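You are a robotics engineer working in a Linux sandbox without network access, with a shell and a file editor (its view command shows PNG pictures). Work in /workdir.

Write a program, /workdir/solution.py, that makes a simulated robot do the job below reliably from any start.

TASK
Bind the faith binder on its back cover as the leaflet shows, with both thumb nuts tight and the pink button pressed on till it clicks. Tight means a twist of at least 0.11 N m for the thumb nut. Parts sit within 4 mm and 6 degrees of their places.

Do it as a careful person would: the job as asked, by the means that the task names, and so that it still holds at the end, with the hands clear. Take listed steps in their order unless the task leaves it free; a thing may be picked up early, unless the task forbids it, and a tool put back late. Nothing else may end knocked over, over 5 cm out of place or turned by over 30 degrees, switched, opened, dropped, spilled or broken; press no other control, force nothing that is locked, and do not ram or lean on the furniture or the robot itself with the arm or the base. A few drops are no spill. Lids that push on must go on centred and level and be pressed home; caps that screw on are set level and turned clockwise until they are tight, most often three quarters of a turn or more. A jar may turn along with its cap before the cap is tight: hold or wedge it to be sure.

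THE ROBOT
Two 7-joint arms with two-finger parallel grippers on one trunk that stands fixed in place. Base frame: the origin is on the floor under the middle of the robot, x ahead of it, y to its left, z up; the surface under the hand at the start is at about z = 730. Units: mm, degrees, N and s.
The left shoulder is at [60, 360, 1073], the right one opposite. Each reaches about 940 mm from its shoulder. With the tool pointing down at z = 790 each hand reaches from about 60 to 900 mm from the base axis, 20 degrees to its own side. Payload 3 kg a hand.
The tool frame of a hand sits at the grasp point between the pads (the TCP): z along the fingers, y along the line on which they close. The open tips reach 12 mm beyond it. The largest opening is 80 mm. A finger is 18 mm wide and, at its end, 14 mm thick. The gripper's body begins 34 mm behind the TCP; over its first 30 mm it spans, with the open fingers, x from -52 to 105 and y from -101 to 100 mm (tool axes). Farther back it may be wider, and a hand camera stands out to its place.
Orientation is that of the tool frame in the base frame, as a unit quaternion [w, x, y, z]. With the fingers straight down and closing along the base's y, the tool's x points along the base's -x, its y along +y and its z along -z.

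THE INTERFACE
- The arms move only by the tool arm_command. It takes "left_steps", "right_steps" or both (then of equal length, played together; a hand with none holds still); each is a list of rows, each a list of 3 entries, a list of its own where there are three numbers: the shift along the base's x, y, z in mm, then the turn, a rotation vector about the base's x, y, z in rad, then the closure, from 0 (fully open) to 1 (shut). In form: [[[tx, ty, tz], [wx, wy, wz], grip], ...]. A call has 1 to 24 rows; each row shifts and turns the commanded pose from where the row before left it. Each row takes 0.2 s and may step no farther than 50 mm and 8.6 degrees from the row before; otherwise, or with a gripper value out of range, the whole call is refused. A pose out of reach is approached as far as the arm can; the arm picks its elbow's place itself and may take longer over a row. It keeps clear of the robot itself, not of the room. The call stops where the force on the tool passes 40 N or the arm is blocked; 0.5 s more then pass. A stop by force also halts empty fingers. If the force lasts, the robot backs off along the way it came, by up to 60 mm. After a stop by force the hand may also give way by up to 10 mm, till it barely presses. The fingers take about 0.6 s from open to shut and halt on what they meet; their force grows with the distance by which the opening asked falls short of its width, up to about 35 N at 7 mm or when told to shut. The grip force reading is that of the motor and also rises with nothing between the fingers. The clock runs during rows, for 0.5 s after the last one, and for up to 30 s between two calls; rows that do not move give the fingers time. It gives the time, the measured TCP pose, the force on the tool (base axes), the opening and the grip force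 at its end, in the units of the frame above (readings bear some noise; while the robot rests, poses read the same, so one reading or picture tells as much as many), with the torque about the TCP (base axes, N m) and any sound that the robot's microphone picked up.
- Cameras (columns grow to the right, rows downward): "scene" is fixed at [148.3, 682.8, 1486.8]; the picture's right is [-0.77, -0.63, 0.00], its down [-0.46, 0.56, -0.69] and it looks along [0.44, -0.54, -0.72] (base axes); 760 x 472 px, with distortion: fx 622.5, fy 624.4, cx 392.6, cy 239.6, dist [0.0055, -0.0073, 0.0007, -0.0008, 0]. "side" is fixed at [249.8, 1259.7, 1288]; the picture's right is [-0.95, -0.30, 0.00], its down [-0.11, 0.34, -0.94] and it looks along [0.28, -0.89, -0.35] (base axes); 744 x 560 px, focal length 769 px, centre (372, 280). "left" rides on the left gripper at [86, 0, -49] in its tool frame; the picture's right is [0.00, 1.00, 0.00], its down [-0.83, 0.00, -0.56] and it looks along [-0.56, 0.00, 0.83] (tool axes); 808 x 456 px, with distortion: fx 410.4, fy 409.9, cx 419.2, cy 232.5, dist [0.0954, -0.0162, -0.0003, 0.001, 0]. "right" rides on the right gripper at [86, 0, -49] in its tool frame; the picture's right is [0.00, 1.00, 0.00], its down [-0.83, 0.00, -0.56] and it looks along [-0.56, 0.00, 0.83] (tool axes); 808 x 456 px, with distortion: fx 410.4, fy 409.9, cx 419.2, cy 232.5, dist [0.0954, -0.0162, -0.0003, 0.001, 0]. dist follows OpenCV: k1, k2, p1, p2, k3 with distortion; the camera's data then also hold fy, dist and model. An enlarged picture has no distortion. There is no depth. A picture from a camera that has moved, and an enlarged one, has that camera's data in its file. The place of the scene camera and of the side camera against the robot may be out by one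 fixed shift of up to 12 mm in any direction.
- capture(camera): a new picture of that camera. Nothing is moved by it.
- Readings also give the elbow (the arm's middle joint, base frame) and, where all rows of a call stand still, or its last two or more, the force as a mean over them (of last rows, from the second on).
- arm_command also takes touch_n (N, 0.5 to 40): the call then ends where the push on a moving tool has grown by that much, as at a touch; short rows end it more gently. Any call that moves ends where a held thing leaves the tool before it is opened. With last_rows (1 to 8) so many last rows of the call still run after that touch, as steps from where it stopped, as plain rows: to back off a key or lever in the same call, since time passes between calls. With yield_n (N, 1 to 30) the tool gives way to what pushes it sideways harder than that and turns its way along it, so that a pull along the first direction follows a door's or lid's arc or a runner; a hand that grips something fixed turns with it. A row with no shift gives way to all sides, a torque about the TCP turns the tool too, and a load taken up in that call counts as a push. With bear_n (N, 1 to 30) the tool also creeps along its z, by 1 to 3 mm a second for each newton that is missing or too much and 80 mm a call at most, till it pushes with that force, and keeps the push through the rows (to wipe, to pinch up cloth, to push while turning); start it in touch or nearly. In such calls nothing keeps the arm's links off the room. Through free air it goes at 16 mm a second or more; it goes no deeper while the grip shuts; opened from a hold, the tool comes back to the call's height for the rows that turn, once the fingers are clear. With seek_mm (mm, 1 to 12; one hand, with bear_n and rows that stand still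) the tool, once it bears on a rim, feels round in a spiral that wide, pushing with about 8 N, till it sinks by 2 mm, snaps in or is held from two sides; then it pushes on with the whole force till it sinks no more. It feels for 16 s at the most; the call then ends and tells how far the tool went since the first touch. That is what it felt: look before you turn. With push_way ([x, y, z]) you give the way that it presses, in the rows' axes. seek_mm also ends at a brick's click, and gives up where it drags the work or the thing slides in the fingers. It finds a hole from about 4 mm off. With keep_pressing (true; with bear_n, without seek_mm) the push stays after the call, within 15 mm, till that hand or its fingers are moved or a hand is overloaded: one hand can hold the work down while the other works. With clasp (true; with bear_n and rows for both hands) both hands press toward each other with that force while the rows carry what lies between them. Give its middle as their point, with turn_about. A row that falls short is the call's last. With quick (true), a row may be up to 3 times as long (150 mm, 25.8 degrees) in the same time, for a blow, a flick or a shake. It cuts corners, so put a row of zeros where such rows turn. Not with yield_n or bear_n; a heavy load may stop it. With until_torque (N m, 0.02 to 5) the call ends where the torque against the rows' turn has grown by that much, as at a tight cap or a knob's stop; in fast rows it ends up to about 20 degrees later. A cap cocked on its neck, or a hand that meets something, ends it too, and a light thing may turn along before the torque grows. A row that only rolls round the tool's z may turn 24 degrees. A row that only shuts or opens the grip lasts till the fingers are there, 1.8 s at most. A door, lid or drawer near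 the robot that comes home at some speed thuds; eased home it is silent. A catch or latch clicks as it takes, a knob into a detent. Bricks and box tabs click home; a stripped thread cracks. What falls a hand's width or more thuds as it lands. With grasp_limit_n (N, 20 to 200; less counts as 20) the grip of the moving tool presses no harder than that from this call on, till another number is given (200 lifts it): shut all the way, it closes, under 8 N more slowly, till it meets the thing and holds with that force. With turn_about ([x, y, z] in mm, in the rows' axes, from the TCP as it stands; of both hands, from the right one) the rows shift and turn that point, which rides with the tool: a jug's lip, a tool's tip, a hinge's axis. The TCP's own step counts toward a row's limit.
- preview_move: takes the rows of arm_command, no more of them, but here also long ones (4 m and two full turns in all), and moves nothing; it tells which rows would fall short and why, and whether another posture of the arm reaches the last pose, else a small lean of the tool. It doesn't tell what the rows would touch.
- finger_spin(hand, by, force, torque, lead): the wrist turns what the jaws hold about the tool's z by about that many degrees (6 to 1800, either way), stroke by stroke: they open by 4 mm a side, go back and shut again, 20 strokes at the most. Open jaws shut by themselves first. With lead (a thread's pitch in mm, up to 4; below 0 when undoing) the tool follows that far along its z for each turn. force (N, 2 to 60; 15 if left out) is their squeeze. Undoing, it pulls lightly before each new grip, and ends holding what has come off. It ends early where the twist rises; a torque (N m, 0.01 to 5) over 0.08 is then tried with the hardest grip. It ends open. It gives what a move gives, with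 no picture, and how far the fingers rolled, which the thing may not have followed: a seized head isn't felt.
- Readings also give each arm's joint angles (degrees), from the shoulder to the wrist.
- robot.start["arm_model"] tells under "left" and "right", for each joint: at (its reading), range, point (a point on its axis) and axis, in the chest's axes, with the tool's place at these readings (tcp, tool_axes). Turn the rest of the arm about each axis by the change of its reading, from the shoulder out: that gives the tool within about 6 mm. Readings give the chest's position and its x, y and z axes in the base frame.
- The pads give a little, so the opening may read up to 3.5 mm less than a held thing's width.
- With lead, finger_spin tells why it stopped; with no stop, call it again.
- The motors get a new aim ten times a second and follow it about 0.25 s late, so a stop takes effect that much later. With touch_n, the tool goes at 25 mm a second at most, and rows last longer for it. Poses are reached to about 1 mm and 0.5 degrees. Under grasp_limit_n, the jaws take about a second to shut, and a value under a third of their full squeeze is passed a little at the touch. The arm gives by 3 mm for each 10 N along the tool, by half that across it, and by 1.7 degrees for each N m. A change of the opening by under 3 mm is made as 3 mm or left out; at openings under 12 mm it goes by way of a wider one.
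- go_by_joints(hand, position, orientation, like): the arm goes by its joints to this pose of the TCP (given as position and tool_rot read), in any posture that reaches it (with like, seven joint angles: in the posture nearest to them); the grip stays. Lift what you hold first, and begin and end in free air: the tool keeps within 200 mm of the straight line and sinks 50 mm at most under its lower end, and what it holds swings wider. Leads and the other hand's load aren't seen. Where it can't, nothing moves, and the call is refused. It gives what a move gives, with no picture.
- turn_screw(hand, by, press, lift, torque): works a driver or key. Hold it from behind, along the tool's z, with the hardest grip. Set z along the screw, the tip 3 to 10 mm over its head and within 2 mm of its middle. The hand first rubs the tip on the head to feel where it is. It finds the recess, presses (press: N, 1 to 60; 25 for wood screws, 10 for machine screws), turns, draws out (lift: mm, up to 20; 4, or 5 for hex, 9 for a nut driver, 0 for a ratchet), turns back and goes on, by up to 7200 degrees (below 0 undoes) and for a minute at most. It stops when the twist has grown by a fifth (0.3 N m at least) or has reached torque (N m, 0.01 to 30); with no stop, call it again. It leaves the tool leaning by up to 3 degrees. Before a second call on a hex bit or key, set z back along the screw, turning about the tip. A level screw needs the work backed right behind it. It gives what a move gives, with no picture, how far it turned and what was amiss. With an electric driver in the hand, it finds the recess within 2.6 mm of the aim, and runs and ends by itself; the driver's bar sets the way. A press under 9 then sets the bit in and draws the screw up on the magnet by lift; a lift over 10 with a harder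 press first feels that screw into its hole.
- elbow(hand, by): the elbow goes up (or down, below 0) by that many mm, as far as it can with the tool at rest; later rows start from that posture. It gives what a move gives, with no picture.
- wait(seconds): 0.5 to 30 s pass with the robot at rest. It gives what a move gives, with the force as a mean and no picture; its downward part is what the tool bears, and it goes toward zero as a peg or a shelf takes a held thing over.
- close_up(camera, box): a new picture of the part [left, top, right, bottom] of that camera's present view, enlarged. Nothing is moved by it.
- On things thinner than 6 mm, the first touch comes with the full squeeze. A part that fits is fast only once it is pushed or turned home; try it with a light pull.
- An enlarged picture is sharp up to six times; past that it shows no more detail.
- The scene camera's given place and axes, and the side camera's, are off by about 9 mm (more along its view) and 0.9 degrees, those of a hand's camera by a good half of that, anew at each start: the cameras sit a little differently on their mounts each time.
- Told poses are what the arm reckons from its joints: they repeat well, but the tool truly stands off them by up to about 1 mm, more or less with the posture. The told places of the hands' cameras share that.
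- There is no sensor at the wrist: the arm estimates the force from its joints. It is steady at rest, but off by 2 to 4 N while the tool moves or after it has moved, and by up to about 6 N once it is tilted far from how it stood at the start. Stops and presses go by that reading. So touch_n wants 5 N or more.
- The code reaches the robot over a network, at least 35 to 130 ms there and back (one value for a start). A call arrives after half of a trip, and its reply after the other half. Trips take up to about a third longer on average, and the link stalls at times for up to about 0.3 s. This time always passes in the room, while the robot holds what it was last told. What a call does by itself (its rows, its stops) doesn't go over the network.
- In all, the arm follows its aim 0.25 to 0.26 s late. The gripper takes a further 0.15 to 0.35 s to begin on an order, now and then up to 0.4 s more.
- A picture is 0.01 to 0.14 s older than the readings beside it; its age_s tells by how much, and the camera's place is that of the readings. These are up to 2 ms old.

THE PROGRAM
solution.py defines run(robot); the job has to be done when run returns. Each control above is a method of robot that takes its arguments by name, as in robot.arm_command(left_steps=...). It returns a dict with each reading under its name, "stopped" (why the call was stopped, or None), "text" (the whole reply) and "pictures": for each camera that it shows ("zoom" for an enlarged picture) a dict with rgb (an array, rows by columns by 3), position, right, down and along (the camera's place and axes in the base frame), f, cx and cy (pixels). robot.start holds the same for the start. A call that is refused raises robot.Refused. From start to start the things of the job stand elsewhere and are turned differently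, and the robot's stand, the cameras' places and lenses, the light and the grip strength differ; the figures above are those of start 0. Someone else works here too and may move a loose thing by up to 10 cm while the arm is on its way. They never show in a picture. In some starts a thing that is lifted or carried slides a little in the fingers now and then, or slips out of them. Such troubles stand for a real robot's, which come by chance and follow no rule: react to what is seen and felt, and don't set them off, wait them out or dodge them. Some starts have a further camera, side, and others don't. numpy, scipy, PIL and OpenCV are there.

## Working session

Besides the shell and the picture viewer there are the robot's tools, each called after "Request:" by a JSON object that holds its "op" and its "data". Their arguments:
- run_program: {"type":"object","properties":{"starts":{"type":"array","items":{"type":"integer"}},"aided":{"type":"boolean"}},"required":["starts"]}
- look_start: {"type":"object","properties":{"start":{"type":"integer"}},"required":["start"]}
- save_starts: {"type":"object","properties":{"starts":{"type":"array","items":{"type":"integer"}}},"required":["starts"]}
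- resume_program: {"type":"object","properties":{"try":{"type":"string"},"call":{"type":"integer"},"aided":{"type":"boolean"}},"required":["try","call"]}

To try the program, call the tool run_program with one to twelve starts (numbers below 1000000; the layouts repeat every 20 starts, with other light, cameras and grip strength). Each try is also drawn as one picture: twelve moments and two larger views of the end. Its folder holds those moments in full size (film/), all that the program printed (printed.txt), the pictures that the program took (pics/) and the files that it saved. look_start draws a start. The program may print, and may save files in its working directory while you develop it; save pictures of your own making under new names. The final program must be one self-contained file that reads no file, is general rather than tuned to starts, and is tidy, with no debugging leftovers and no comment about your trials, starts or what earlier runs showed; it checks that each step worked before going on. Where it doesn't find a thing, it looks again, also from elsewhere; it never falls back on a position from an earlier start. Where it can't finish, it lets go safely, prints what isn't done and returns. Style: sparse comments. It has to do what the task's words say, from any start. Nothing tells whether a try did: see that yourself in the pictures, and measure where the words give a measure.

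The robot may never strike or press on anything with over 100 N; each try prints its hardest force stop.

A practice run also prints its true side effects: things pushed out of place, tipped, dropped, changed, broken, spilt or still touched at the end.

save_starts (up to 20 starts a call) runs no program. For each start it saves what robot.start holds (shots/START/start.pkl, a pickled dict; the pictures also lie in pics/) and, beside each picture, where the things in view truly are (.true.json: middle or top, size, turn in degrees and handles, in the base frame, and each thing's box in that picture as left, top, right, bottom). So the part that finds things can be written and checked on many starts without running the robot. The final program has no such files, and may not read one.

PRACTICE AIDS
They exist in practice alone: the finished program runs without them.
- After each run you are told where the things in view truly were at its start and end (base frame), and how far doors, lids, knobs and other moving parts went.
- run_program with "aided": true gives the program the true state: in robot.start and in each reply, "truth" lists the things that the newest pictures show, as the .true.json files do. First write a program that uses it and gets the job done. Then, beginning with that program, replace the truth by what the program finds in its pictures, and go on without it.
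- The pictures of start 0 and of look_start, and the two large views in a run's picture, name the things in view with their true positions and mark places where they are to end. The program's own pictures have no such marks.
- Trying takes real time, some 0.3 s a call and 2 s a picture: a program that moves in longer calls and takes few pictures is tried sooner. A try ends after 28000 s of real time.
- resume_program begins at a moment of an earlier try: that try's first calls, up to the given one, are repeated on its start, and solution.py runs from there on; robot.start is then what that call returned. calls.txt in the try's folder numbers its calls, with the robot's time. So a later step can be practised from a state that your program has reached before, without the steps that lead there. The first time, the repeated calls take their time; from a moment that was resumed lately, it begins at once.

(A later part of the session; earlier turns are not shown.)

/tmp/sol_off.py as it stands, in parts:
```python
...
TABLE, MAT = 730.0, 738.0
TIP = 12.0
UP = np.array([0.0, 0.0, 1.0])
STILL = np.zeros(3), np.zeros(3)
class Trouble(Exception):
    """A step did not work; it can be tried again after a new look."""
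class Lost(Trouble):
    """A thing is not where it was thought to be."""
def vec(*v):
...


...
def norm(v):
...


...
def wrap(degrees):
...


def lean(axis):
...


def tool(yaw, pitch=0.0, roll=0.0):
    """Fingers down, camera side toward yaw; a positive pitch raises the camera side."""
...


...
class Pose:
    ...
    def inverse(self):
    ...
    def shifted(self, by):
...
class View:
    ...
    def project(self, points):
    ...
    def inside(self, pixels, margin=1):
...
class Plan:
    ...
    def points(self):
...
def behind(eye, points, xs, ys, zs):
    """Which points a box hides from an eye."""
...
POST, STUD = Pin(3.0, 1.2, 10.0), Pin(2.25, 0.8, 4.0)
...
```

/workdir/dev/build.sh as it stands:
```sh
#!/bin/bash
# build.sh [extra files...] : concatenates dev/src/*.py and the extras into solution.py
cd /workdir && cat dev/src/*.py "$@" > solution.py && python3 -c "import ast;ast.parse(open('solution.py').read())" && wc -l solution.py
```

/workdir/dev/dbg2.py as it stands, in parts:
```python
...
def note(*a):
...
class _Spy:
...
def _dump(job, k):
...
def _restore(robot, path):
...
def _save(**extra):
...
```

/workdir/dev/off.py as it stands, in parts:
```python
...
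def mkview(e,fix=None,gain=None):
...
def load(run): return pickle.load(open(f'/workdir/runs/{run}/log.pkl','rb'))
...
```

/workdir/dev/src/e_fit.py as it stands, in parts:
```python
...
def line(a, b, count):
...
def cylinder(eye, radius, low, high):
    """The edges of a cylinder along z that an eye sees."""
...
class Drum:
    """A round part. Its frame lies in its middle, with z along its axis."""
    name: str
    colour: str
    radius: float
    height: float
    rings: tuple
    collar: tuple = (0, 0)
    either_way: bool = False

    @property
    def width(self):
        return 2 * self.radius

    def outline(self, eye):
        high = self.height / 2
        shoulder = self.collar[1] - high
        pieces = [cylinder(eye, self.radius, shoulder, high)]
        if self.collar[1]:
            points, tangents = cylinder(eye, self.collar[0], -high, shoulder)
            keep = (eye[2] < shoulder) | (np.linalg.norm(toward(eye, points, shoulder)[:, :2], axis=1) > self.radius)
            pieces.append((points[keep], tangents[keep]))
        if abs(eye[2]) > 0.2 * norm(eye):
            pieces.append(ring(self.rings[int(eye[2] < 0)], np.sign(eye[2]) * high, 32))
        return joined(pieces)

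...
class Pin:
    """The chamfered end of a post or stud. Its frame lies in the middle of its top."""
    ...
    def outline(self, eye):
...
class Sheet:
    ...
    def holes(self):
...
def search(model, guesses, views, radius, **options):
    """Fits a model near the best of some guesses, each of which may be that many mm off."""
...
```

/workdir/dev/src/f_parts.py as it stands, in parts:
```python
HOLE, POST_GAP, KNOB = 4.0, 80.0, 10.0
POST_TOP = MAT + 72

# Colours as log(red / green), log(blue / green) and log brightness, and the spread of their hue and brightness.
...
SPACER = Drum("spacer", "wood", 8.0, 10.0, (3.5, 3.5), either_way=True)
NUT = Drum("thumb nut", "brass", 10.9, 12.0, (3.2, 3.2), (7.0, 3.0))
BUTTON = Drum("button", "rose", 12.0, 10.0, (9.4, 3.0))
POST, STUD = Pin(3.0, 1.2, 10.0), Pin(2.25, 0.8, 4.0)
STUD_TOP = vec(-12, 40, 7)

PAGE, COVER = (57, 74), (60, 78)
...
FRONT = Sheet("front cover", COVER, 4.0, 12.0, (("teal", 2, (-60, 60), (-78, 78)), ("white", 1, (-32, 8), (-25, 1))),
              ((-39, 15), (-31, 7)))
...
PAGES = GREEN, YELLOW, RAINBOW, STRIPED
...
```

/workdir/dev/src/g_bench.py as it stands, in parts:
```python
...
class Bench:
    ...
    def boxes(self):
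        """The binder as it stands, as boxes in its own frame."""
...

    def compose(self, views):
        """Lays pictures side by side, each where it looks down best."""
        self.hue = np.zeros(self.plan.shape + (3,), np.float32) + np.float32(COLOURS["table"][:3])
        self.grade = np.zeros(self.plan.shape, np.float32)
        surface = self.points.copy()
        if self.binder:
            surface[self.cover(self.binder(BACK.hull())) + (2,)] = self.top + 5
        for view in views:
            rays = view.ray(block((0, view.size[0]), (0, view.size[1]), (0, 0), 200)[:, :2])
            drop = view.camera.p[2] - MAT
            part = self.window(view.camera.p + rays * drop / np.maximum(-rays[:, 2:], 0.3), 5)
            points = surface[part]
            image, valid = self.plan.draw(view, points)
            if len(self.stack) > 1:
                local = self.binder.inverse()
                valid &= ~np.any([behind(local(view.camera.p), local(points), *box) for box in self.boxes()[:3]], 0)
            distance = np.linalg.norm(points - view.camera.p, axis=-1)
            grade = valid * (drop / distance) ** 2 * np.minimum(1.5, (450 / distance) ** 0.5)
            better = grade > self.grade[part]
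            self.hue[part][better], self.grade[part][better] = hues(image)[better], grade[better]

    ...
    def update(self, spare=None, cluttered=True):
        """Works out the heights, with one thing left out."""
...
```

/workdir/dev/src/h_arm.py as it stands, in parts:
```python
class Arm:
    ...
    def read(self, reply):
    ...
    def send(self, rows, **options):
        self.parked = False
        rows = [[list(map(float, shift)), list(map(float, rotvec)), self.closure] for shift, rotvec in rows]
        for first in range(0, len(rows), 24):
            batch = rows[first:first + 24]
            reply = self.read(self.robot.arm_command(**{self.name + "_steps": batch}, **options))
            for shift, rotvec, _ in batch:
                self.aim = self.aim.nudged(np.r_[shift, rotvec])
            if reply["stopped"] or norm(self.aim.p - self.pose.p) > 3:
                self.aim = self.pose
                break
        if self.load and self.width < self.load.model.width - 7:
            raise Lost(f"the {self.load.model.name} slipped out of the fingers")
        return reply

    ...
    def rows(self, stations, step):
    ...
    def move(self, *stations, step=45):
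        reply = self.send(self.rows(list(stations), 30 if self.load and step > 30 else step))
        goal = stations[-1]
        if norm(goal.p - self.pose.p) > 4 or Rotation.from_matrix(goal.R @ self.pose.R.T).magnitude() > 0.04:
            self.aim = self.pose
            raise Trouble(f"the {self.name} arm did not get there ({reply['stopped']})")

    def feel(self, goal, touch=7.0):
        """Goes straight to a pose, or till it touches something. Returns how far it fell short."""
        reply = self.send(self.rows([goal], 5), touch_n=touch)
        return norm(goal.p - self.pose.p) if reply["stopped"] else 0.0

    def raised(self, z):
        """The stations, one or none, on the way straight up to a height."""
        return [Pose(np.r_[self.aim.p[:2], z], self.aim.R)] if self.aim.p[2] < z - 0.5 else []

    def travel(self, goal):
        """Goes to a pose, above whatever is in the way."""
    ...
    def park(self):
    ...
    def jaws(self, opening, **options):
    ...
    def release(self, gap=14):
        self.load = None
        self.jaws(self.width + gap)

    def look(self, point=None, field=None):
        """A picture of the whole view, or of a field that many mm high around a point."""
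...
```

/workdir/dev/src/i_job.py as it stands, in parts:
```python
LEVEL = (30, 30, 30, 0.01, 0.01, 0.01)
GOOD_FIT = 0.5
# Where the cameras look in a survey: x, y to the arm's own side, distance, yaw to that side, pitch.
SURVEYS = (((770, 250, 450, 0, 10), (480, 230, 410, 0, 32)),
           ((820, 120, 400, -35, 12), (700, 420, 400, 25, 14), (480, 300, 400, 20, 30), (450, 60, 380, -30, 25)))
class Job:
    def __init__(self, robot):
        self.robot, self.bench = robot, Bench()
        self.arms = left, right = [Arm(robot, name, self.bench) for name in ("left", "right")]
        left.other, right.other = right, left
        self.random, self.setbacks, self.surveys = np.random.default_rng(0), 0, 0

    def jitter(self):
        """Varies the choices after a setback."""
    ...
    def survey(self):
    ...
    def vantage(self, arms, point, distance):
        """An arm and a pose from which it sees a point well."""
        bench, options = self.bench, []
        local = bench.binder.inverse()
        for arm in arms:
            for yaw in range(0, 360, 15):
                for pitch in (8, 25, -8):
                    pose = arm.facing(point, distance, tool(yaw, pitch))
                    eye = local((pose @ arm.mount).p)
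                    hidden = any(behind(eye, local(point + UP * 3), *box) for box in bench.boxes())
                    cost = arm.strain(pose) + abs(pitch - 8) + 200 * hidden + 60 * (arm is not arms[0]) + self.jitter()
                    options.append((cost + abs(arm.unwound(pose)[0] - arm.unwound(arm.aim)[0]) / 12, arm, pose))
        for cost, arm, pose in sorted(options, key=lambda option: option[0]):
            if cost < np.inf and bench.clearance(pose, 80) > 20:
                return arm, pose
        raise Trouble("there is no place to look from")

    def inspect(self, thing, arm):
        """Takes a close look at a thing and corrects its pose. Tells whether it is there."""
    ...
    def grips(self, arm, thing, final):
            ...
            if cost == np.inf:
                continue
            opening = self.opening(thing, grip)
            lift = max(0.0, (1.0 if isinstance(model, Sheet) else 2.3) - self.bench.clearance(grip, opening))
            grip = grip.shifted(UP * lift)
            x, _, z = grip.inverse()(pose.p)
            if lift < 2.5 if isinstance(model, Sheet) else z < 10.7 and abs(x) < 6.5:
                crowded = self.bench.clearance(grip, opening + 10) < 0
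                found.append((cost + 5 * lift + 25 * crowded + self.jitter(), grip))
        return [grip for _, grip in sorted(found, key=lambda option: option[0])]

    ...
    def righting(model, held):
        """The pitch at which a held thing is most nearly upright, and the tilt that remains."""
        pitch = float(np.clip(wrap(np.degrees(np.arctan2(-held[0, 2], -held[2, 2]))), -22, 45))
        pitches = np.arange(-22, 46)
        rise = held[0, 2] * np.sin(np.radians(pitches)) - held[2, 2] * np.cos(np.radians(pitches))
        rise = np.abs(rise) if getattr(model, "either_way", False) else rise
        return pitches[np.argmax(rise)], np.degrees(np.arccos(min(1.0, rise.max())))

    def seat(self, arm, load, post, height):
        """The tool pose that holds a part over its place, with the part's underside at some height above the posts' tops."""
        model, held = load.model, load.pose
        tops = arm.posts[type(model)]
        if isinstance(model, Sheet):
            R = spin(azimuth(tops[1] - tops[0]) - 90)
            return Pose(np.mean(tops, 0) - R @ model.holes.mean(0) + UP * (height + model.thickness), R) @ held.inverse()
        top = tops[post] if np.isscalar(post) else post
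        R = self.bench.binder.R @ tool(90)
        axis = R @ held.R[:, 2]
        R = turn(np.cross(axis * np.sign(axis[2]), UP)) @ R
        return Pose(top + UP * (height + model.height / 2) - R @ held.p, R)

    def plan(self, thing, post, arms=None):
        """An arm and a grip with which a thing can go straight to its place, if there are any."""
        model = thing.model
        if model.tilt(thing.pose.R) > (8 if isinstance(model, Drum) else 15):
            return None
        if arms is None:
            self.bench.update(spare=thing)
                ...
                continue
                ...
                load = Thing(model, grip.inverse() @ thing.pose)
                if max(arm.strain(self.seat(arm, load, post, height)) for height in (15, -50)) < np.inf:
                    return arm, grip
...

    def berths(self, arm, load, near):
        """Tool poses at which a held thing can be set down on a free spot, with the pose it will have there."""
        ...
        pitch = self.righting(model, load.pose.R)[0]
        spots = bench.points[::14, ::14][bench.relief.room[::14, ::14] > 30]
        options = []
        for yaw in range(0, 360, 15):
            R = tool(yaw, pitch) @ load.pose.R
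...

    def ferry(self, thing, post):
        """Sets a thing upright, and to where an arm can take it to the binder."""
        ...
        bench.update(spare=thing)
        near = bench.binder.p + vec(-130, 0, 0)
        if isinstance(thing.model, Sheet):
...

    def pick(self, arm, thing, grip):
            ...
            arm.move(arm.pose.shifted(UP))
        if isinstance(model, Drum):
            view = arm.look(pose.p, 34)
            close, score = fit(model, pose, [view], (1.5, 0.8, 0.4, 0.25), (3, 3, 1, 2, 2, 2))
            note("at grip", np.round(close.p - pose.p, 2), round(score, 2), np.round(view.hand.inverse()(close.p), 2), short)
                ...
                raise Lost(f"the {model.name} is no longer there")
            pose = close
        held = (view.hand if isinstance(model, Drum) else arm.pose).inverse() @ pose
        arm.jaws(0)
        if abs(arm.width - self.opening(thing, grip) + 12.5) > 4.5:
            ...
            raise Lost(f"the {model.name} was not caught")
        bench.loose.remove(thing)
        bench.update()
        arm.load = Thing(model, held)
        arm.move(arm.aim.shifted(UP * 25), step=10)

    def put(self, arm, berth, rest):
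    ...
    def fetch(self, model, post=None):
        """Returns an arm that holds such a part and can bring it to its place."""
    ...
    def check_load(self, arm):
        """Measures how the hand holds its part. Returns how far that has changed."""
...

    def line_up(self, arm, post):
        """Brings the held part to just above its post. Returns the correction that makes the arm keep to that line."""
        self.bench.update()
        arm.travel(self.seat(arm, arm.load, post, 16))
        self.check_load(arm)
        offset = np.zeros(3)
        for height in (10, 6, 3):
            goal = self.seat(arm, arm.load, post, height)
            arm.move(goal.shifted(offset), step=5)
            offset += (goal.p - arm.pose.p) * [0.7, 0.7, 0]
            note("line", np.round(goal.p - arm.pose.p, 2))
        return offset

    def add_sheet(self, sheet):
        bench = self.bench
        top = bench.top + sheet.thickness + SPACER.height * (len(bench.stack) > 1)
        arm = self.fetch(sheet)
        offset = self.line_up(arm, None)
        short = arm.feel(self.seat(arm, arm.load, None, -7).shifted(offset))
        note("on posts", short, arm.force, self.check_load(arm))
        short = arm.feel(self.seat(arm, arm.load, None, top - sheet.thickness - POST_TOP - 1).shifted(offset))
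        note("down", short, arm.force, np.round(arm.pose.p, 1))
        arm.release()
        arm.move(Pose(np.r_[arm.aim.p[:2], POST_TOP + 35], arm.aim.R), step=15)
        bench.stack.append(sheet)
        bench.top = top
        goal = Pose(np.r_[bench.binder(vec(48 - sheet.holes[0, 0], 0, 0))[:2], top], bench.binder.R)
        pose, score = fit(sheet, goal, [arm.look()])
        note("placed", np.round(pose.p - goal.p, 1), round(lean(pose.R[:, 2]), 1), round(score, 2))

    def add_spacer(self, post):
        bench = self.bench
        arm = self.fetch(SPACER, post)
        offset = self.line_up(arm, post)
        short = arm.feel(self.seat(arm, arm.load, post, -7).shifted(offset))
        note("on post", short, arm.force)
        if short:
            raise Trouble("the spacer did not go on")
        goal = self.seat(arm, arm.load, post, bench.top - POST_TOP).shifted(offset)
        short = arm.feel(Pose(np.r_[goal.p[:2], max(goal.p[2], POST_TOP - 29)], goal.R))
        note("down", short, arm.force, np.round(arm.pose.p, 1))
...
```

```bash
cd /workdir; cp -r dev/src dev/bak/src2
python3 - <<'EOF'
import re
def sub(f,a,b,n=1):
    s=open(f).read(); assert s.count(a)>=1,(f,a); open(f,'w').write(s.replace(a,b,n))
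f='dev/src/e_fit.py'
sub(f,'''    either_way: bool = False

    @property''','''    either_way: bool = False
    bevel: float = 0.0

    @property''')
sub(f,'''        pieces = [cylinder(eye, self.radius, shoulder, high)]
''','''        points, tangents = cylinder(eye, self.radius, shoulder, high - self.bevel)
        rounded = (self.bevel > 0) & (eye[2] > high) & (points[:, 2] == high - self.bevel) & (points[:, :2] @ eye[:2] > self.radius ** 2)
        pieces = [(points[~rounded], tangents[~rounded])]
''')
f='dev/src/f_parts.py'
sub(f,'BUTTON = Drum("button", "rose", 12.0, 10.0, (9.4, 3.0))','BUTTON = Drum("button", "rose", 12.0, 10.0, (10.0, 3.0), bevel=0.5)')
sub(f,'Pin(2.25, 0.8, 4.0)','Pin(2.8, 1.1, 3.5)')
sub(f,'vec(-12, 40, 7)','vec(-12, 40, 5)')
f='dev/src/g_bench.py'
sub(f,'''    def compose(self, views):''','''    def hides(self, eye, point):
        local = self.binder.inverse()
        return any(behind(local(eye), local(point), *box) for box in self.boxes())

    def beside(self, points):
        """How far some points lie outside the binder's outline."""
        return np.linalg.norm((np.abs(self.binder.inverse()(points)[..., :2]) - COVER).clip(0), axis=-1)

    def compose(self, views):''')
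f='dev/src/h_arm.py'
sub(f,'''            raise Lost(f"the {self.load.model.name} slipped out of the fingers")''','''            name, self.load = self.load.model.name, None
            raise Lost(f"the {name} slipped out of the fingers")''')
sub(f,'''        reply = self.send(self.rows(list(stations), 30 if self.load and step > 30 else step))
        goal = stations[-1]
        if norm(goal.p - self.pose.p) > 4 or Rotation.from_matrix(goal.R @ self.pose.R.T).magnitude() > 0.04:
            self.aim = self.pose
            raise Trouble(f"the {self.name} arm did not get there ({reply['stopped']})")
''','''        goal = stations[-1]
        for way in (stations, stations[-1:]):
            reply = self.send(self.rows(list(way), min(step, 30) if self.load else step))
            miss = norm(goal.p - self.pose.p)
            if miss < 3 and Rotation.from_matrix(goal.R @ self.pose.R.T).magnitude() < 0.04:
                return
            self.aim = self.pose
            if reply["stopped"] or miss > 15:
                break
        raise Trouble(f"the {self.name} arm did not get there ({reply['stopped']})")
''')
sub(f,'''    def raised(self, z):''','''    def press(self, force, **options):
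        """Bears down with a force. Tells whether something clicked."""
        reply = self.send([STILL] * 12, bear_n=force, **options)
        self.aim = self.pose
        return any(sound in str(reply.get("heard")) for sound in ("snap", "click"))

    def screw(self):
        """Turns what lies between the fingers down a thread. Tells whether it has come tight."""
        self.load = None
        reply = self.read(self.robot.finger_spin(hand=self.name, by=1800, force=20, torque=TIGHT, lead=1.0))
        self.aim, self.closure = self.pose, 1 - self.width / 80
        return "torque asked" in str(reply["stopped"])

    def raised(self, z):''')
sub('dev/src/f_parts.py','POST_TOP = MAT + 72','POST_TOP = MAT + 72\nTIGHT = 0.2')

f='dev/src/i_job.py'
sub(f,'''        bench, options = self.bench, []
        local = bench.binder.inverse()
''','''        bench, options = self.bench, []
''')
sub(f,'''                    eye = local((pose @ arm.mount).p)
                    hidden = any(behind(eye, local(point + UP * 3), *box) for box in bench.boxes())
''','''                    hidden = bench.hides((pose @ arm.mount).p, point + UP * 3)
''')
sub(f,'''        pitch = float(np.clip(wrap(np.degrees(np.arctan2(-held[0, 2], -held[2, 2]))), -22, 45))
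''','')
sub(f,'''                found.append((cost + 5 * lift + 25 * crowded + self.jitter(), grip))''',
'''                hidden = self.bench.hides((grip @ arm.mount).p, pose.p + UP * 3)
                found.append((cost + 5 * lift + 25 * crowded + 60 * hidden + self.jitter(), grip))''')
sub(f,'''        spots = bench.points[::14, ::14][bench.relief.room[::14, ::14] > 30]
''','''        spots = bench.points[::14, ::14][bench.relief.room[::14, ::14] > 30]
        spots = spots[bench.beside(spots) > ELBOW_ROOM + 10]
''')
sub(f,'vec(-130, 0, 0)','vec(-160, 0, 0)')
sub(f,'GOOD_FIT = 0.5\n','GOOD_FIT = 0.5\nELBOW_ROOM = 62\n')
sub(f,'''        if isinstance(model, Drum):
            view = arm.look(pose.p, 34)
''','''        hand = arm.pose
        if isinstance(model, Drum) and not bench.hides((hand @ arm.mount).p, pose.p - UP * 3):
            view = arm.look(pose.p, 34)
''')
sub(f,'''            pose = close
        held = (view.hand if isinstance(model, Drum) else arm.pose).inverse() @ pose
''','''            pose, hand = close, view.hand
        held = hand.inverse() @ pose
''')
sub(f,'''        top = tops[post] if np.isscalar(post) else post
''','''        top = self.peg(arm, post)
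''')
sub(f,'''    def seat(self, arm, load, post, height):''','''    def peg(self, arm, post):
        """The top of one of the two posts, or of the cover's stud."""
        return self.stud if post is STUD else arm.posts[Drum][post]

    def seat(self, arm, load, post, height):''')
sub(f,'''for height in (15, -50)) < np.inf:''','''for height in (15, -50 if model in (SPACER, *PAGES) else -15)) < np.inf:''')
s=open(f).read()
s=s[:s.index('    def line_up(self')]+'''    def line_up(self, arm, post):
        """Brings the held part to just above its post. Returns the correction that makes the arm keep to that line."""
        self.bench.update()
        arm.travel(self.seat(arm, arm.load, post, 16))
        self.check_load(arm)
        offset = np.zeros(3)
        for height in (10, 6, 3):
            goal = self.seat(arm, arm.load, post, height)
            arm.move(goal.shifted(offset), step=5)
            offset += (goal.p - arm.pose.p) * [0.7, 0.7, 0]
        return offset

    def thread(self, arm, post, depth):
        """Starts the held part on its post and lowers it by up to some depth. Returns the arm's correction."""
        model = arm.load.model
        for attempt in range(4):
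            offset = self.line_up(arm, post)
            short = arm.feel(self.seat(arm, arm.load, post, -depth).shifted(offset))
            if isinstance(model, Drum) and attempt and short > depth - 2.5:
                arm.press(6, seek_mm=4)
                offset = (arm.pose.p - self.seat(arm, arm.load, post, 0).p) * [1, 1, 0]
            self.check_load(arm)
            pose = arm.pose @ arm.load.pose
            if isinstance(model, Sheet):
                sunk = arm.posts[Sheet][0][2] + model.thickness - pose(model.holes)[:, 2].max()
            else:
                sunk = self.peg(arm, post)[2] + model.height / 2 - pose.p[2]
            note("thread", round(short, 1), "sunk", round(sunk, 1), arm.force)
            if sunk > (3.5 if isinstance(model, Sheet) else 2.0):
                return offset
            arm.move(arm.aim.shifted(UP * (depth + 8)), step=10)
        raise Trouble(f"the {model.name} did not go on")

    def home(self, arm, model, post):
        """Where a part belongs, with the stack as it stands."""
        bench = self.bench
        if isinstance(model, Drum):
            return Pose(np.r_[self.peg(arm, post)[:2], bench.top + model.height / 2], np.eye(3))
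        top = bench.top + model.thickness + SPACER.height * (len(bench.stack) > 1)
        return Pose(np.r_[(np.mean(arm.posts[Sheet], 0) - bench.binder.R @ model.holes.mean(0))[:2], top], bench.binder.R)

    def seated(self, arm, model, post, heights=(0,)):
        """Looks whether a part is on its post. If so, returns how far above its place it is."""
        home, binder = self.home(arm, model, post), self.bench.binder
        if isinstance(model, Sheet):
            place = Pose(np.r_[home([-15, 0, 0])[:2], POST_TOP + 35], binder.R @ tool(0, 0 if arm is self.arms[0] else 12))
        else:
            place = Pose(np.r_[home.p[:2], POST_TOP + 30], binder.R @ tool(90))
        self.bench.update()
        if norm((place.p - arm.aim.p)[:2]) < 20:
            arm.move(*arm.raised(place.p[2]), place, step=25)
        else:
            arm.travel(place)
        view = arm.look() if isinstance(model, Sheet) else arm.look(home.p, 60)
        pose, score = search(model, [home.shifted(UP * z) for z in heights], [view], 3, reaches=(2, 1, 0.5), give=(3, 3, 3, 3, 3, 3))
        off = pose.p - home.p
        note("seated", model.name, np.round(off, 1), round(lean(pose.R[:, 2]), 1), round(score, 2))
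        return off[2] if score > GOOD_FIT + 0.05 and norm(off[:2]) < 3.5 and lean(pose.R[:, 2]) < 6 and off[2] > -3 else None

    def there(self, model, post, heights=(0,)):
        """After a setback a part may already be on its post."""
        return self.setbacks > 0 and self.seated(self.arms[0], model, post, heights) is not None

    def make_room(self):
        """Sets aside the last parts where they lie so close to the binder that the full stack would be in the way."""
        for thing in list(self.bench.loose):
            if thing.model in (NUT, BUTTON) and self.bench.beside(thing.pose.p) < ELBOW_ROOM:
                if not self.inspect(thing, self.arms[0]):
                    raise Lost(f"the {thing.model.name} is no longer there")
                self.ferry(thing, 0)

    def add_sheet(self, sheet):
        bench = self.bench
        top = self.home(self.arms[0], sheet, None).p[2]
        if not self.there(sheet, None):
            arm = self.fetch(sheet)
            offset = self.thread(arm, None, 8)
            for _ in range(3):
                short = arm.feel(self.seat(arm, arm.load, None, top - sheet.thickness - POST_TOP - 1).shifted(offset))
                note("down", round(short, 1), arm.force, np.round(arm.pose.p, 1))
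                if short < 4:
                    break
                self.check_load(arm)
            arm.release()
            above = self.seated(arm, sheet, None)
            if above is None or above > 2.5:
                raise Trouble(f"the {sheet.name} does not lie flat on the posts")
        bench.loose = [thing for thing in bench.loose if thing.model is not sheet]
        bench.stack.append(sheet)
        bench.top = top

    def add_spacer(self, post):
        if self.there(SPACER, post):
            return
        arm = self.fetch(SPACER, post)
        offset = self.thread(arm, post, 7)
        goal = self.seat(arm, arm.load, post, self.bench.top - POST_TOP).shifted(offset)
        short = arm.feel(Pose(np.r_[goal.p[:2], max(goal.p[2], POST_TOP - 29)], goal.R))
        note("down", round(short, 1), arm.force, np.round(arm.pose.p, 1))
        arm.release(10)
        above = self.seated(arm, SPACER, post)
        if above is None or above > 2.5:
            raise Trouble("the spacer does not rest on the page")

    def add_nut(self, post):
        arm = self.arms[0]
        if not self.there(NUT, post, (0, 3, 6)):
            arm = self.fetch(NUT, post)
            self.thread(arm, post, 9)
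            arm.screw()
        self.tighten(arm, post)

    def tighten(self, arm, post):
        tight = False
        for _ in range(6):
            above = self.seated(arm, NUT, post, (0, 3, 6))
            if above is None:
                raise Lost("the thumb nut is not on its post")
            if tight and above < 3:
                return
            arm.jaws(NUT.width + 9)
            grip = Pose(self.home(arm, NUT, post).p + UP * (above + 8.5), arm.aim.R)
            arm.move(grip.shifted(UP * 14), step=10)
            if arm.feel(grip) > 3:
                raise Trouble("the fingers did not get round the thumb nut")
            tight = arm.screw()
        raise Trouble("the thumb nut did not come tight")

    def sight_stud(self, arm):
        """Measures the stud from two places, with the button in the hand."""
        self.bench.update()
        place, views = self.seat(arm, arm.load, STUD, 30), []
        for back in (45, 0):
            arm.travel(place.shifted(-back * place.R[:, 0]))
            views.append(arm.look(self.stud, 32))
        pose, score = search(STUD, [Pose(self.stud, np.eye(3))], views, 6, reaches=(1.5, 1, 0.5, 0.3), give=(9, 9, 2) + LEVEL[3:])
        note("stud", np.round(pose.p - self.stud, 1), round(score, 2))
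        if score < GOOD_FIT - 0.1:
            raise Trouble("the stud was not found")
        self.stud = pose.p

    def add_button(self):
        arm, clicked = self.arms[0], False
        self.stud = np.r_[self.bench.binder(STUD_TOP)[:2], self.bench.top + STUD_TOP[2]]
        if not self.there(BUTTON, STUD, (0, 3)):
            arm = self.fetch(BUTTON, STUD)
            self.sight_stud(arm)
            offset = self.line_up(arm, STUD)
            short = arm.feel(self.seat(arm, arm.load, STUD, -6).shifted(offset))
            note("button", round(short, 1), arm.force)
            clicked = arm.press(28, seek_mm=3) if short > 5 else False
            clicked = clicked or arm.press(28)
            note("pressed", clicked, arm.force, np.round(arm.pose.p, 1))
            arm.release(10)
        for _ in range(3):
            above = self.seated(arm, BUTTON, STUD, (0, 3))
            if above is None:
                raise Lost("the button is not on its stud")
            if clicked and above < 2:
                return
            arm.jaws(0)
            arm.feel(Pose(self.home(arm, BUTTON, STUD).p + UP * (BUTTON.height / 2 + TIP - 2), arm.aim.R))
            clicked = arm.press(30) or arm.press(30)
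            note("pressed", clicked, arm.force, np.round(arm.pose.p, 1))
        raise Trouble("the button did not click")

    def steps(self):
        steps = [("finding the binder", self.begin), ("making room", self.make_room)]
        for page in PAGES:
            steps.append((f"the {page.name}", partial(self.add_sheet, page)))
            steps += [(f"spacer {post + 1} on the {page.name}", partial(self.add_spacer, post)) for post in (0, 1)]
        steps.append(("the front cover", partial(self.add_sheet, FRONT)))
        steps += [(f"thumb nut {post + 1}", partial(self.add_nut, post)) for post in (0, 1)]
        steps.append(("checking the first thumb nut", partial(self.tighten, self.arms[0], 0)))
        return steps + [("the button", self.add_button)]

    def free_hands(self):
        """Sets down whatever is held, and lifts the hands clear."""
        for arm in self.arms:
            if arm.load:
                try:
                    self.bench.update()
                    near = self.bench.binder.p + vec(-160, 0, 0) if isinstance(arm.load.model, Drum) else self.source
                    for berth, rest in islice(self.berths(arm, arm.load, near), 1):
                        self.put(arm, berth, rest)
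                except Trouble as trouble:
                    print(trouble)
            arm.release(8)
            if arm.raised(880):
                arm.move(*arm.raised(880), step=20)

    def attempt(self, step):
        """Does a step, with a new look at everything after each setback. Tells whether it worked."""
        for self.setbacks in range(8):
            try:
                if self.setbacks:
                    self.free_hands()
                    if step != self.begin:
                        self.survey()
                step()
                return True
            except (Trouble, self.robot.Refused) as trouble:
                print(f"setback: {trouble}")
                note("SETBACK", trouble)
        return False

    def withdraw(self):
        self.free_hands()
        for arm in self.arms:
            arm.park()
'''
s=s.replace('''        bench.loose.remove(thing)
        bench.update()
''','''        bench.loose.remove(thing)
        bench.update()
        self.source = pose.p
''')
s=s.replace('''        self.random, self.setbacks, self.surveys = np.random.default_rng(0), 0, 0
''','''        self.random, self.setbacks, self.surveys = np.random.default_rng(0), 0, 0
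        self.source = self.print = self.stud = None
''')
open(f,'w').write(s)
sub('dev/src/h_arm.py','''        self.load = None
        self.jaws(self.width + gap)''','''        self.load = None
        self.jaws(self.width + gap)''')
EOF
cat > dev/p3.py <<'EOF'


def _go(job, first):
    import traceback
    try:
        for k, (name, step) in list(enumerate(job.steps()))[first:]:
            if not job.attempt(step):
                print('NOT DONE', name); note('NOT DONE', name); break
            note('DONE', name); _dump(job, k)
        else: print('all done')
        job.withdraw()
    except Exception:
        note(traceback.format_exc()); raise
    finally:
        _save()
def run(robot):
    robot = _Spy(robot)
    if _os.path.exists('/workdir/dev/resume.txt'):
        path, first = open('/workdir/dev/resume.txt').read().split()
        return _go(_restore(robot, '/workdir/runs/' + path), int(first))
    _go(Job(robot), 0)
EOF
sed -i 's/if extra or n == .finger_spin.: note(.   <., n, extra)/extra = {q: str(v)[:70] for q, v in extra.items() if not q.startswith("stopped in")}\n            if extra and "changed by as much" not in str(r.get("stopped")): note("   <", n, extra)/' dev/dbg2.py
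echo "011_start9/state13.pkl 15" > dev/resume.txt
dev/build.sh dev/dbg2.py dev/p3.py
```

```text
1607 solution.py
```

Request:
{"op": "resume_program", "data": {"try": "011_start9", "call": 326}}

```text
start 9: the program ran to its end; ended at 1023 s after 169 calls; force stops 0; side effects: none; picture: runs/017_start9/film.png
truly, at the start (base frame, mm): green album page middle [777.0, -311.0, 744.0], turned -170.0 degrees; wooden spacer middle [482.0, 10.0, 735.0], turned -119.0 degrees; wooden spacer middle [483.0, -216.0, 735.0], turned -159.0 degrees; yellow album page middle [727.0, 200.0, 744.0], turned -90.0 degrees; wooden spacer middle [506.0, -25.0, 743.0], turned 86.0 degrees; wooden spacer middle [414.0, -48.0, 735.0], turned 163.0 degrees; rainbow album page middle [693.0, 368.0, 744.0], turned -59.0 degrees; wooden spacer middle [481.0, -361.0, 735.0], turned -170.0 degrees; wooden spacer middle [576.0, -77.0, 743.0], turned 52.0 degrees; striped album page middle [727.0, -136.0, 744.0], turned -90.0 degrees; wooden spacer middle [534.0, -280.0, 743.0], turned 104.0 degrees; wooden spacer middle [536.0, -380.0, 735.0], turned 107.0 degrees; front cover middle [519.0, 299.0, 745.0], turned 2.0 degrees; thumb nut middle [426.0, 13.0, 736.0], turned 126.0 degrees; thumb nut middle [524.0, 39.0, 744.0], turned 44.0 degrees; pink cover button middle [597.0, -354.0, 743.0], turned -73.0 degrees
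truly, at the end (base frame, mm): green album page middle [635.0, 32.0, 748.0], turned -90.0 degrees; wooden spacer middle [675.0, 78.0, 763.0], turned -121.0 degrees; wooden spacer middle [675.0, 79.0, 776.0], turned -161.0 degrees; yellow album page middle [636.0, 33.0, 761.0], turned -90.0 degrees; wooden spacer middle [595.0, 79.0, 750.0], turned 61.0 degrees; wooden spacer middle [596.0, 79.0, 763.0], turned -150.0 degrees; rainbow album page middle [636.0, 33.0, 774.0], turned -91.0 degrees; wooden spacer middle [676.0, 79.0, 789.0], turned -178.0 degrees; wooden spacer middle [675.0, 78.0, 750.0], turned 25.0 degrees; striped album page middle [636.0, 34.0, 787.0], turned -90.0 degrees; wooden spacer middle [596.0, 79.0, 776.0], turned 89.0 degrees; wooden spacer middle [596.0, 79.0, 789.0], turned 180.0 degrees; front cover middle [636.0, 32.0, 801.0], turned -90.0 degrees; thumb nut middle [676.0, 78.0, 805.0], turned 142.0 degrees; thumb nut middle [596.0, 79.0, 805.0], turned 157.0 degrees; pink cover button middle [596.0, 20.0, 803.0], turned -72.0 degrees
setback: the thumb nut slipped out of the fingers
all done
```

```bash
cd /workdir; cat runs/017_start9/notes.txt | cut -c1-170
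```

```text
[328|p0] inspect thumb nut [425.7  12.7 735.6] 1 0.72
[331|p1] hover left thumb nut [-0.1 -0.3 -0.5] 0.69 [165.  -0.   0.]
[335|p2] at grip [-0.01  0.4   0.78] 0.8 [-0.63 -0.11  9.65] 0.0
[339|p3] in hand [-1.53 -0.19  9.45] [-0.9  -0.08 -0.2 ] [ 0.6  2.1 -0. ] 0.8 20.7
[344|p4] in hand [-1.3  -0.21  9.26] [ 0.22 -0.02 -0.19] [ 0.4 -0.3 -0. ] 0.85 20.7
[344|p4] thread 7.6 sunk 1.4 [ 1.2 -0.1 -0.4]
[347|p5] in hand [-1.15 -0.37  9.11] [ 0.15 -0.17 -0.15] [ 0.8 -0.3 -0. ] 0.85 20.7
[352|p5]    < arm_command {'stopped': 'stopped in row 12 (left hand): it sank and bears again, or is held fro', 'the left tool went since the first touch': '[2.1, 1.2, -4
[353|p6] in hand [-0.86 -0.19  8.99] [ 0.29  0.19 -0.12] [-0.8  0.7  0. ] 0.85 20.7
[353|p6] thread 7.8 sunk 6.0 [-1.5  3.2 -1. ]
[354|p6]    < finger_spin {'fingers rolled': '1140.0', 'strokes': '7'}
[357|p7] seated thumb nut [0.6 0.1 3.5] 0.5 0.81
[361|p7]    < finger_spin {'stopped': 'the twist at the wrist rose to the torque asked for', 'fingers rolled': '1054.0', 'strokes': '8'}
[363|p8] seated thumb nut [ 0.1 -0.2  0.8] 0.7 0.8
[363|p8] DONE thumb nut 1
[363|p8] === state 15 after call 363
[365|p9] inspect thumb nut [523.7  39.  744.1] 1 0.73
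[365|p9] ferry left [ 0. 34.  0.] [444.  36. 749.] [180.  35.   0.]
[369|p10] hover left thumb nut [0.4 0.5 0.3] 0.71 [ 0. 34.  0.]
[381|p11] inspect thumb nut [440.9  35.4 736. ] 1 0.71
[384|p12] hover left thumb nut [-0.1  0.4 -0.1] 0.71 [150.  -0.   0.]
[388|p13] at grip [-0.34  0.14  0.1 ] 0.76 [ 0.78 -0.24  8.27] 0.0
[390|p13]    < arm_command {'stopped': 'stopped in row 5 (left hand): the held thing left the tool; the comman'}
[390|p13] SETBACK the thumb nut slipped out of the fingers
[410|p18] seated thumb nut [-0.1  0.2 -1.3] 1.5 0.3
[412|p19] inspect thumb nut [430.9  51.3 739.8] 90 0.77
[412|p19] ferry left [167. -22.   0.] [458.  33. 746.] [30. 45.  0.]
[415|p20] hover left thumb nut [-0.   0.3 -0.1] 0.71 [167. -22.   0.]
[419|p21] at grip [ 0.28 -0.15  0.22] 0.65 [-0.21  0.34  7.87] 0.0
[428|p22] inspect thumb nut [458.9  32.5 735.4] 1 0.72
[431|p23] hover left thumb nut [ 0.3 -0.2  0.1] 0.71 [165.  -0.   0.]
[435|p24] at grip [-0.28  0.03  0.26] 0.88 [-0.12 -0.03  8.28] 0.0
[439|p25] in hand [0.01 0.02 8.34] [0.13 0.06 0.06] [-1.2  0.3  0. ] 0.84 19.6
[444|p26] in hand [0.11 0.02 8.29] [ 0.1  -0.   -0.05] [-0.4  0.9 -0. ] 0.85 19.6
[444|p26] thread 3.4 sunk 5.7 [ 0.1  1.3 -0.7]
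[445|p26]    < finger_spin {'fingers rolled': '1150.0', 'strokes': '7'}
[448|p27] seated thumb nut [-0.1  0.2  3.8] 0.5 0.8
[452|p27]    < finger_spin {'stopped': 'the twist at the wrist rose to the torque asked for', 'fingers rolled': '1013.0', 'strokes': '8'}
[454|p28] seated thumb nut [0.3 0.  0.9] 0.7 0.81
[454|p28] DONE thumb nut 2
[454|p28] === state 16 after call 454
[456|p29] seated thumb nut [ 0.2 -0.1  0.7] 0.6 0.8
[460|p29]    < finger_spin {'stopped': 'the twist at the wrist rose to the torque asked for', 'fingers rolled': '11.0', 'strokes': '2'}
[462|p30] seated thumb nut [-0.8 -0.6  1.9] 1.4 0.8
[462|p30] DONE checking the first thumb nut
[462|p30] === state 17 after call 462
[465|p31] inspect button [ 596.9 -354.   743. ] 1 0.88
[468|p32] hover right button [ 0.2 -0.1 -0.1] 0.84 [180.  -0.   0.]
[472|p33] at grip [-0.38  0.23  0.03] 0.77 [0.29 0.85 8.71] 0.0
[478|p35] stud [ 0.6  0.2 -1. ] 0.93
[480|p36] in hand [ 0.37 -0.19  8.72] [ 0.08 -1.04  0.02] [-0.  -0.3 -0. ] 0.79 22.6
[484|p36] button 3.1 [-0.3 -0.3  1.4]
[485|p36]    < arm_command {'heard': 'snap'}
[485|p36] pressed True [-6.8 -5.2 28.8] [596.8  18.6 808.4]
[489|p37] seated button [0.5 1.2 0.4] 1.4 0.77
[489|p37] DONE the button
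[489|p37] === state 18 after call 489
```

View /workdir/runs/017_start9/film.png

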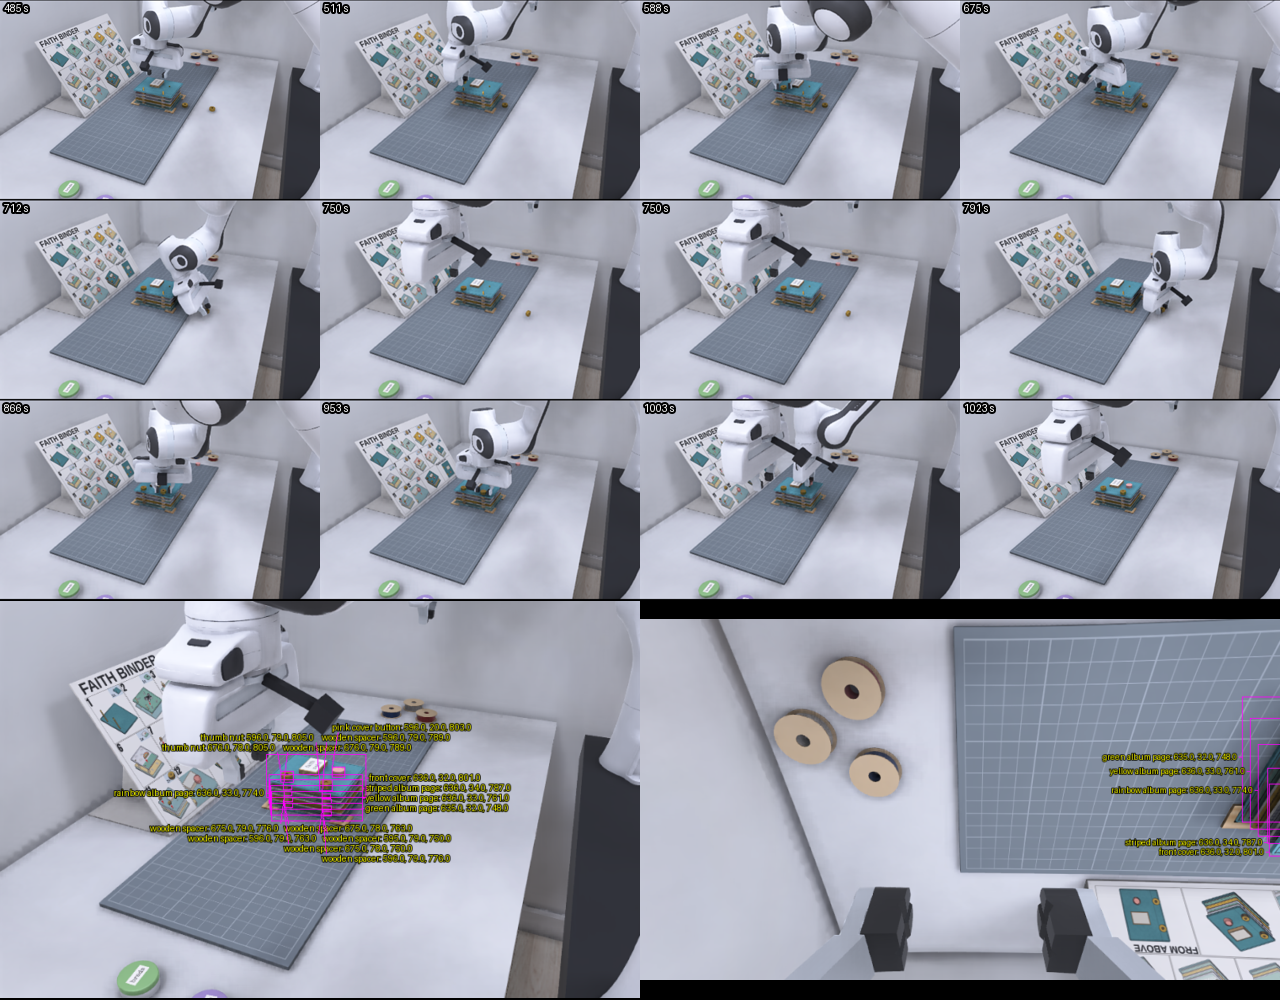

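```bash
cd /workdir
cat > /tmp/t.py <<'EOF'
import sys; sys.path.insert(0,'/workdir/dev')
from off import *
D=load('017_start9'); V=[mkview(e) for e in D['log']]
for f in D['fits']:
    if f['views'][0] in (3,4,5,6,7,8,25,26,27,28,29,30): print(f['views'],f['model'],f['pose'][0].round(2),np.round(V[f['views'][0]].hand.p,2))
for i,x in ((3,674),(5,674),(25,594)):
    print(i,search(POST,[Pose(vec(x,78.1,810.5),np.eye(3))],[V[i]],4,reaches=(1,.5,.3),give=(9,9,.01,.01,.01,.01))[0].p, V[i].inside(V[i].project(vec(x,78.1,810.5))))
EOF
python3 /tmp/t.py; python3 dev/show.py 017 2 .7 3 4 5 6
```

```text
[3] NUT [674.51  78.26 833.81] [673.29  78.54 843.3 ]
[4] NUT [673.94  77.76 815.17] [672.58  77.98 824.42]
[5] NUT [674.48  78.07 831.8 ] [673.31  78.39 840.91]
[6] NUT [676.19  78.39 810.28] [675.39  78.5  819.27]
[7] NUT [674.63  78.36 807.54] [674.65  77.99 839.96]
[8] NUT [674.14  78.01 804.81] [674.12  78.33 840.35]
[25] NUT [593.7   77.75 832.05] [593.63  77.68 840.39]
[26] NUT [594.3   77.54 810.67] [594.29  77.56 818.96]
[27] NUT [593.98  78.2  807.81] [594.45  78.49 839.51]
[28] NUT [594.29  77.99 804.89] [594.46  77.13 840.03]
[29] NUT [674.28  78.15 804.7 ] [674.75  77.69 839.81]
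[30] NUT [673.26  77.58 805.94] [673.97  77.8  839.91]
3 [674.34338666  78.23096004 810.50001613] True
5 [674.05976366  78.18324332 810.49997701] True
25 [593.58050772  78.00490349 810.49998405] True
```

View /tmp/a.png

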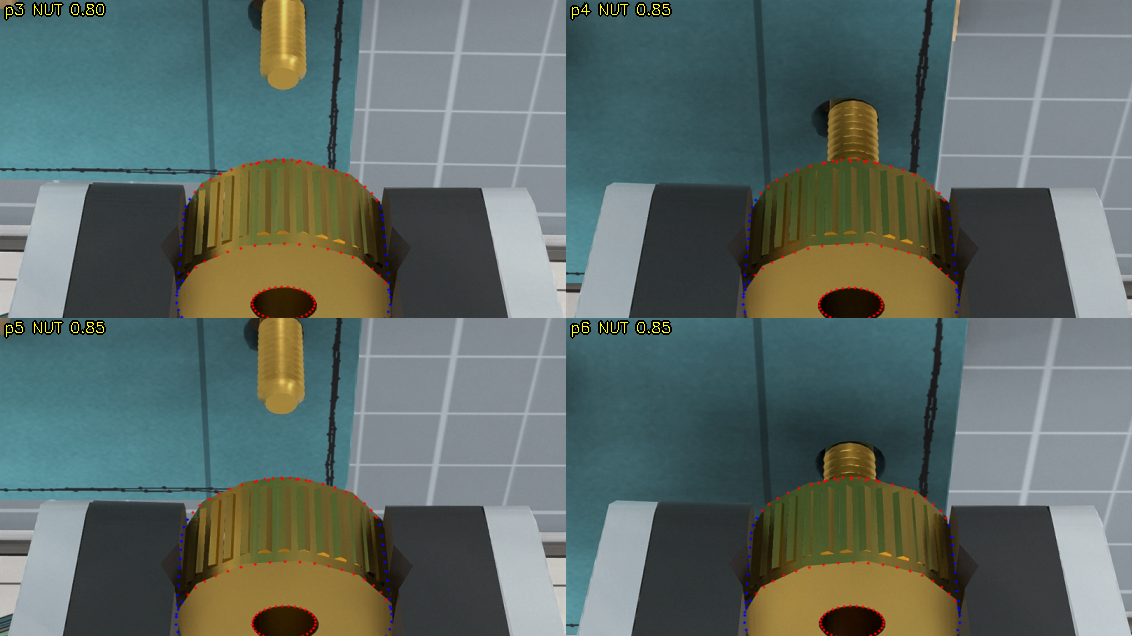

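```bash
cd /workdir; rm dev/resume.txt; cat > dev/sub.py <<'EOF'
def sub(f,a,b,n=1):
    f='/workdir/dev/src/'+f if '/' not in f else f
    s=open(f).read(); assert s.count(a)>=1,(f,a); open(f,'w').write(s.replace(a,b,n))
EOF
python3 - <<'EOF'
import sys; sys.path.insert(0,'dev'); from sub import sub
sub('i_job.py','''        for attempt in range(4):
            offset = self.line_up(arm, post)''','''        for _ in range(3):
            offset = self.line_up(arm, post)''')
sub('i_job.py','''Drum) and attempt and short > depth - 2.5:
                arm.press(6, seek_mm=4)''','''Drum) and short > depth - 2.5:
                arm.press(6, seek_mm=3)''')
EOF
dev/build.sh dev/dbg2.py dev/p3.py
```

```text
1607 solution.py
```

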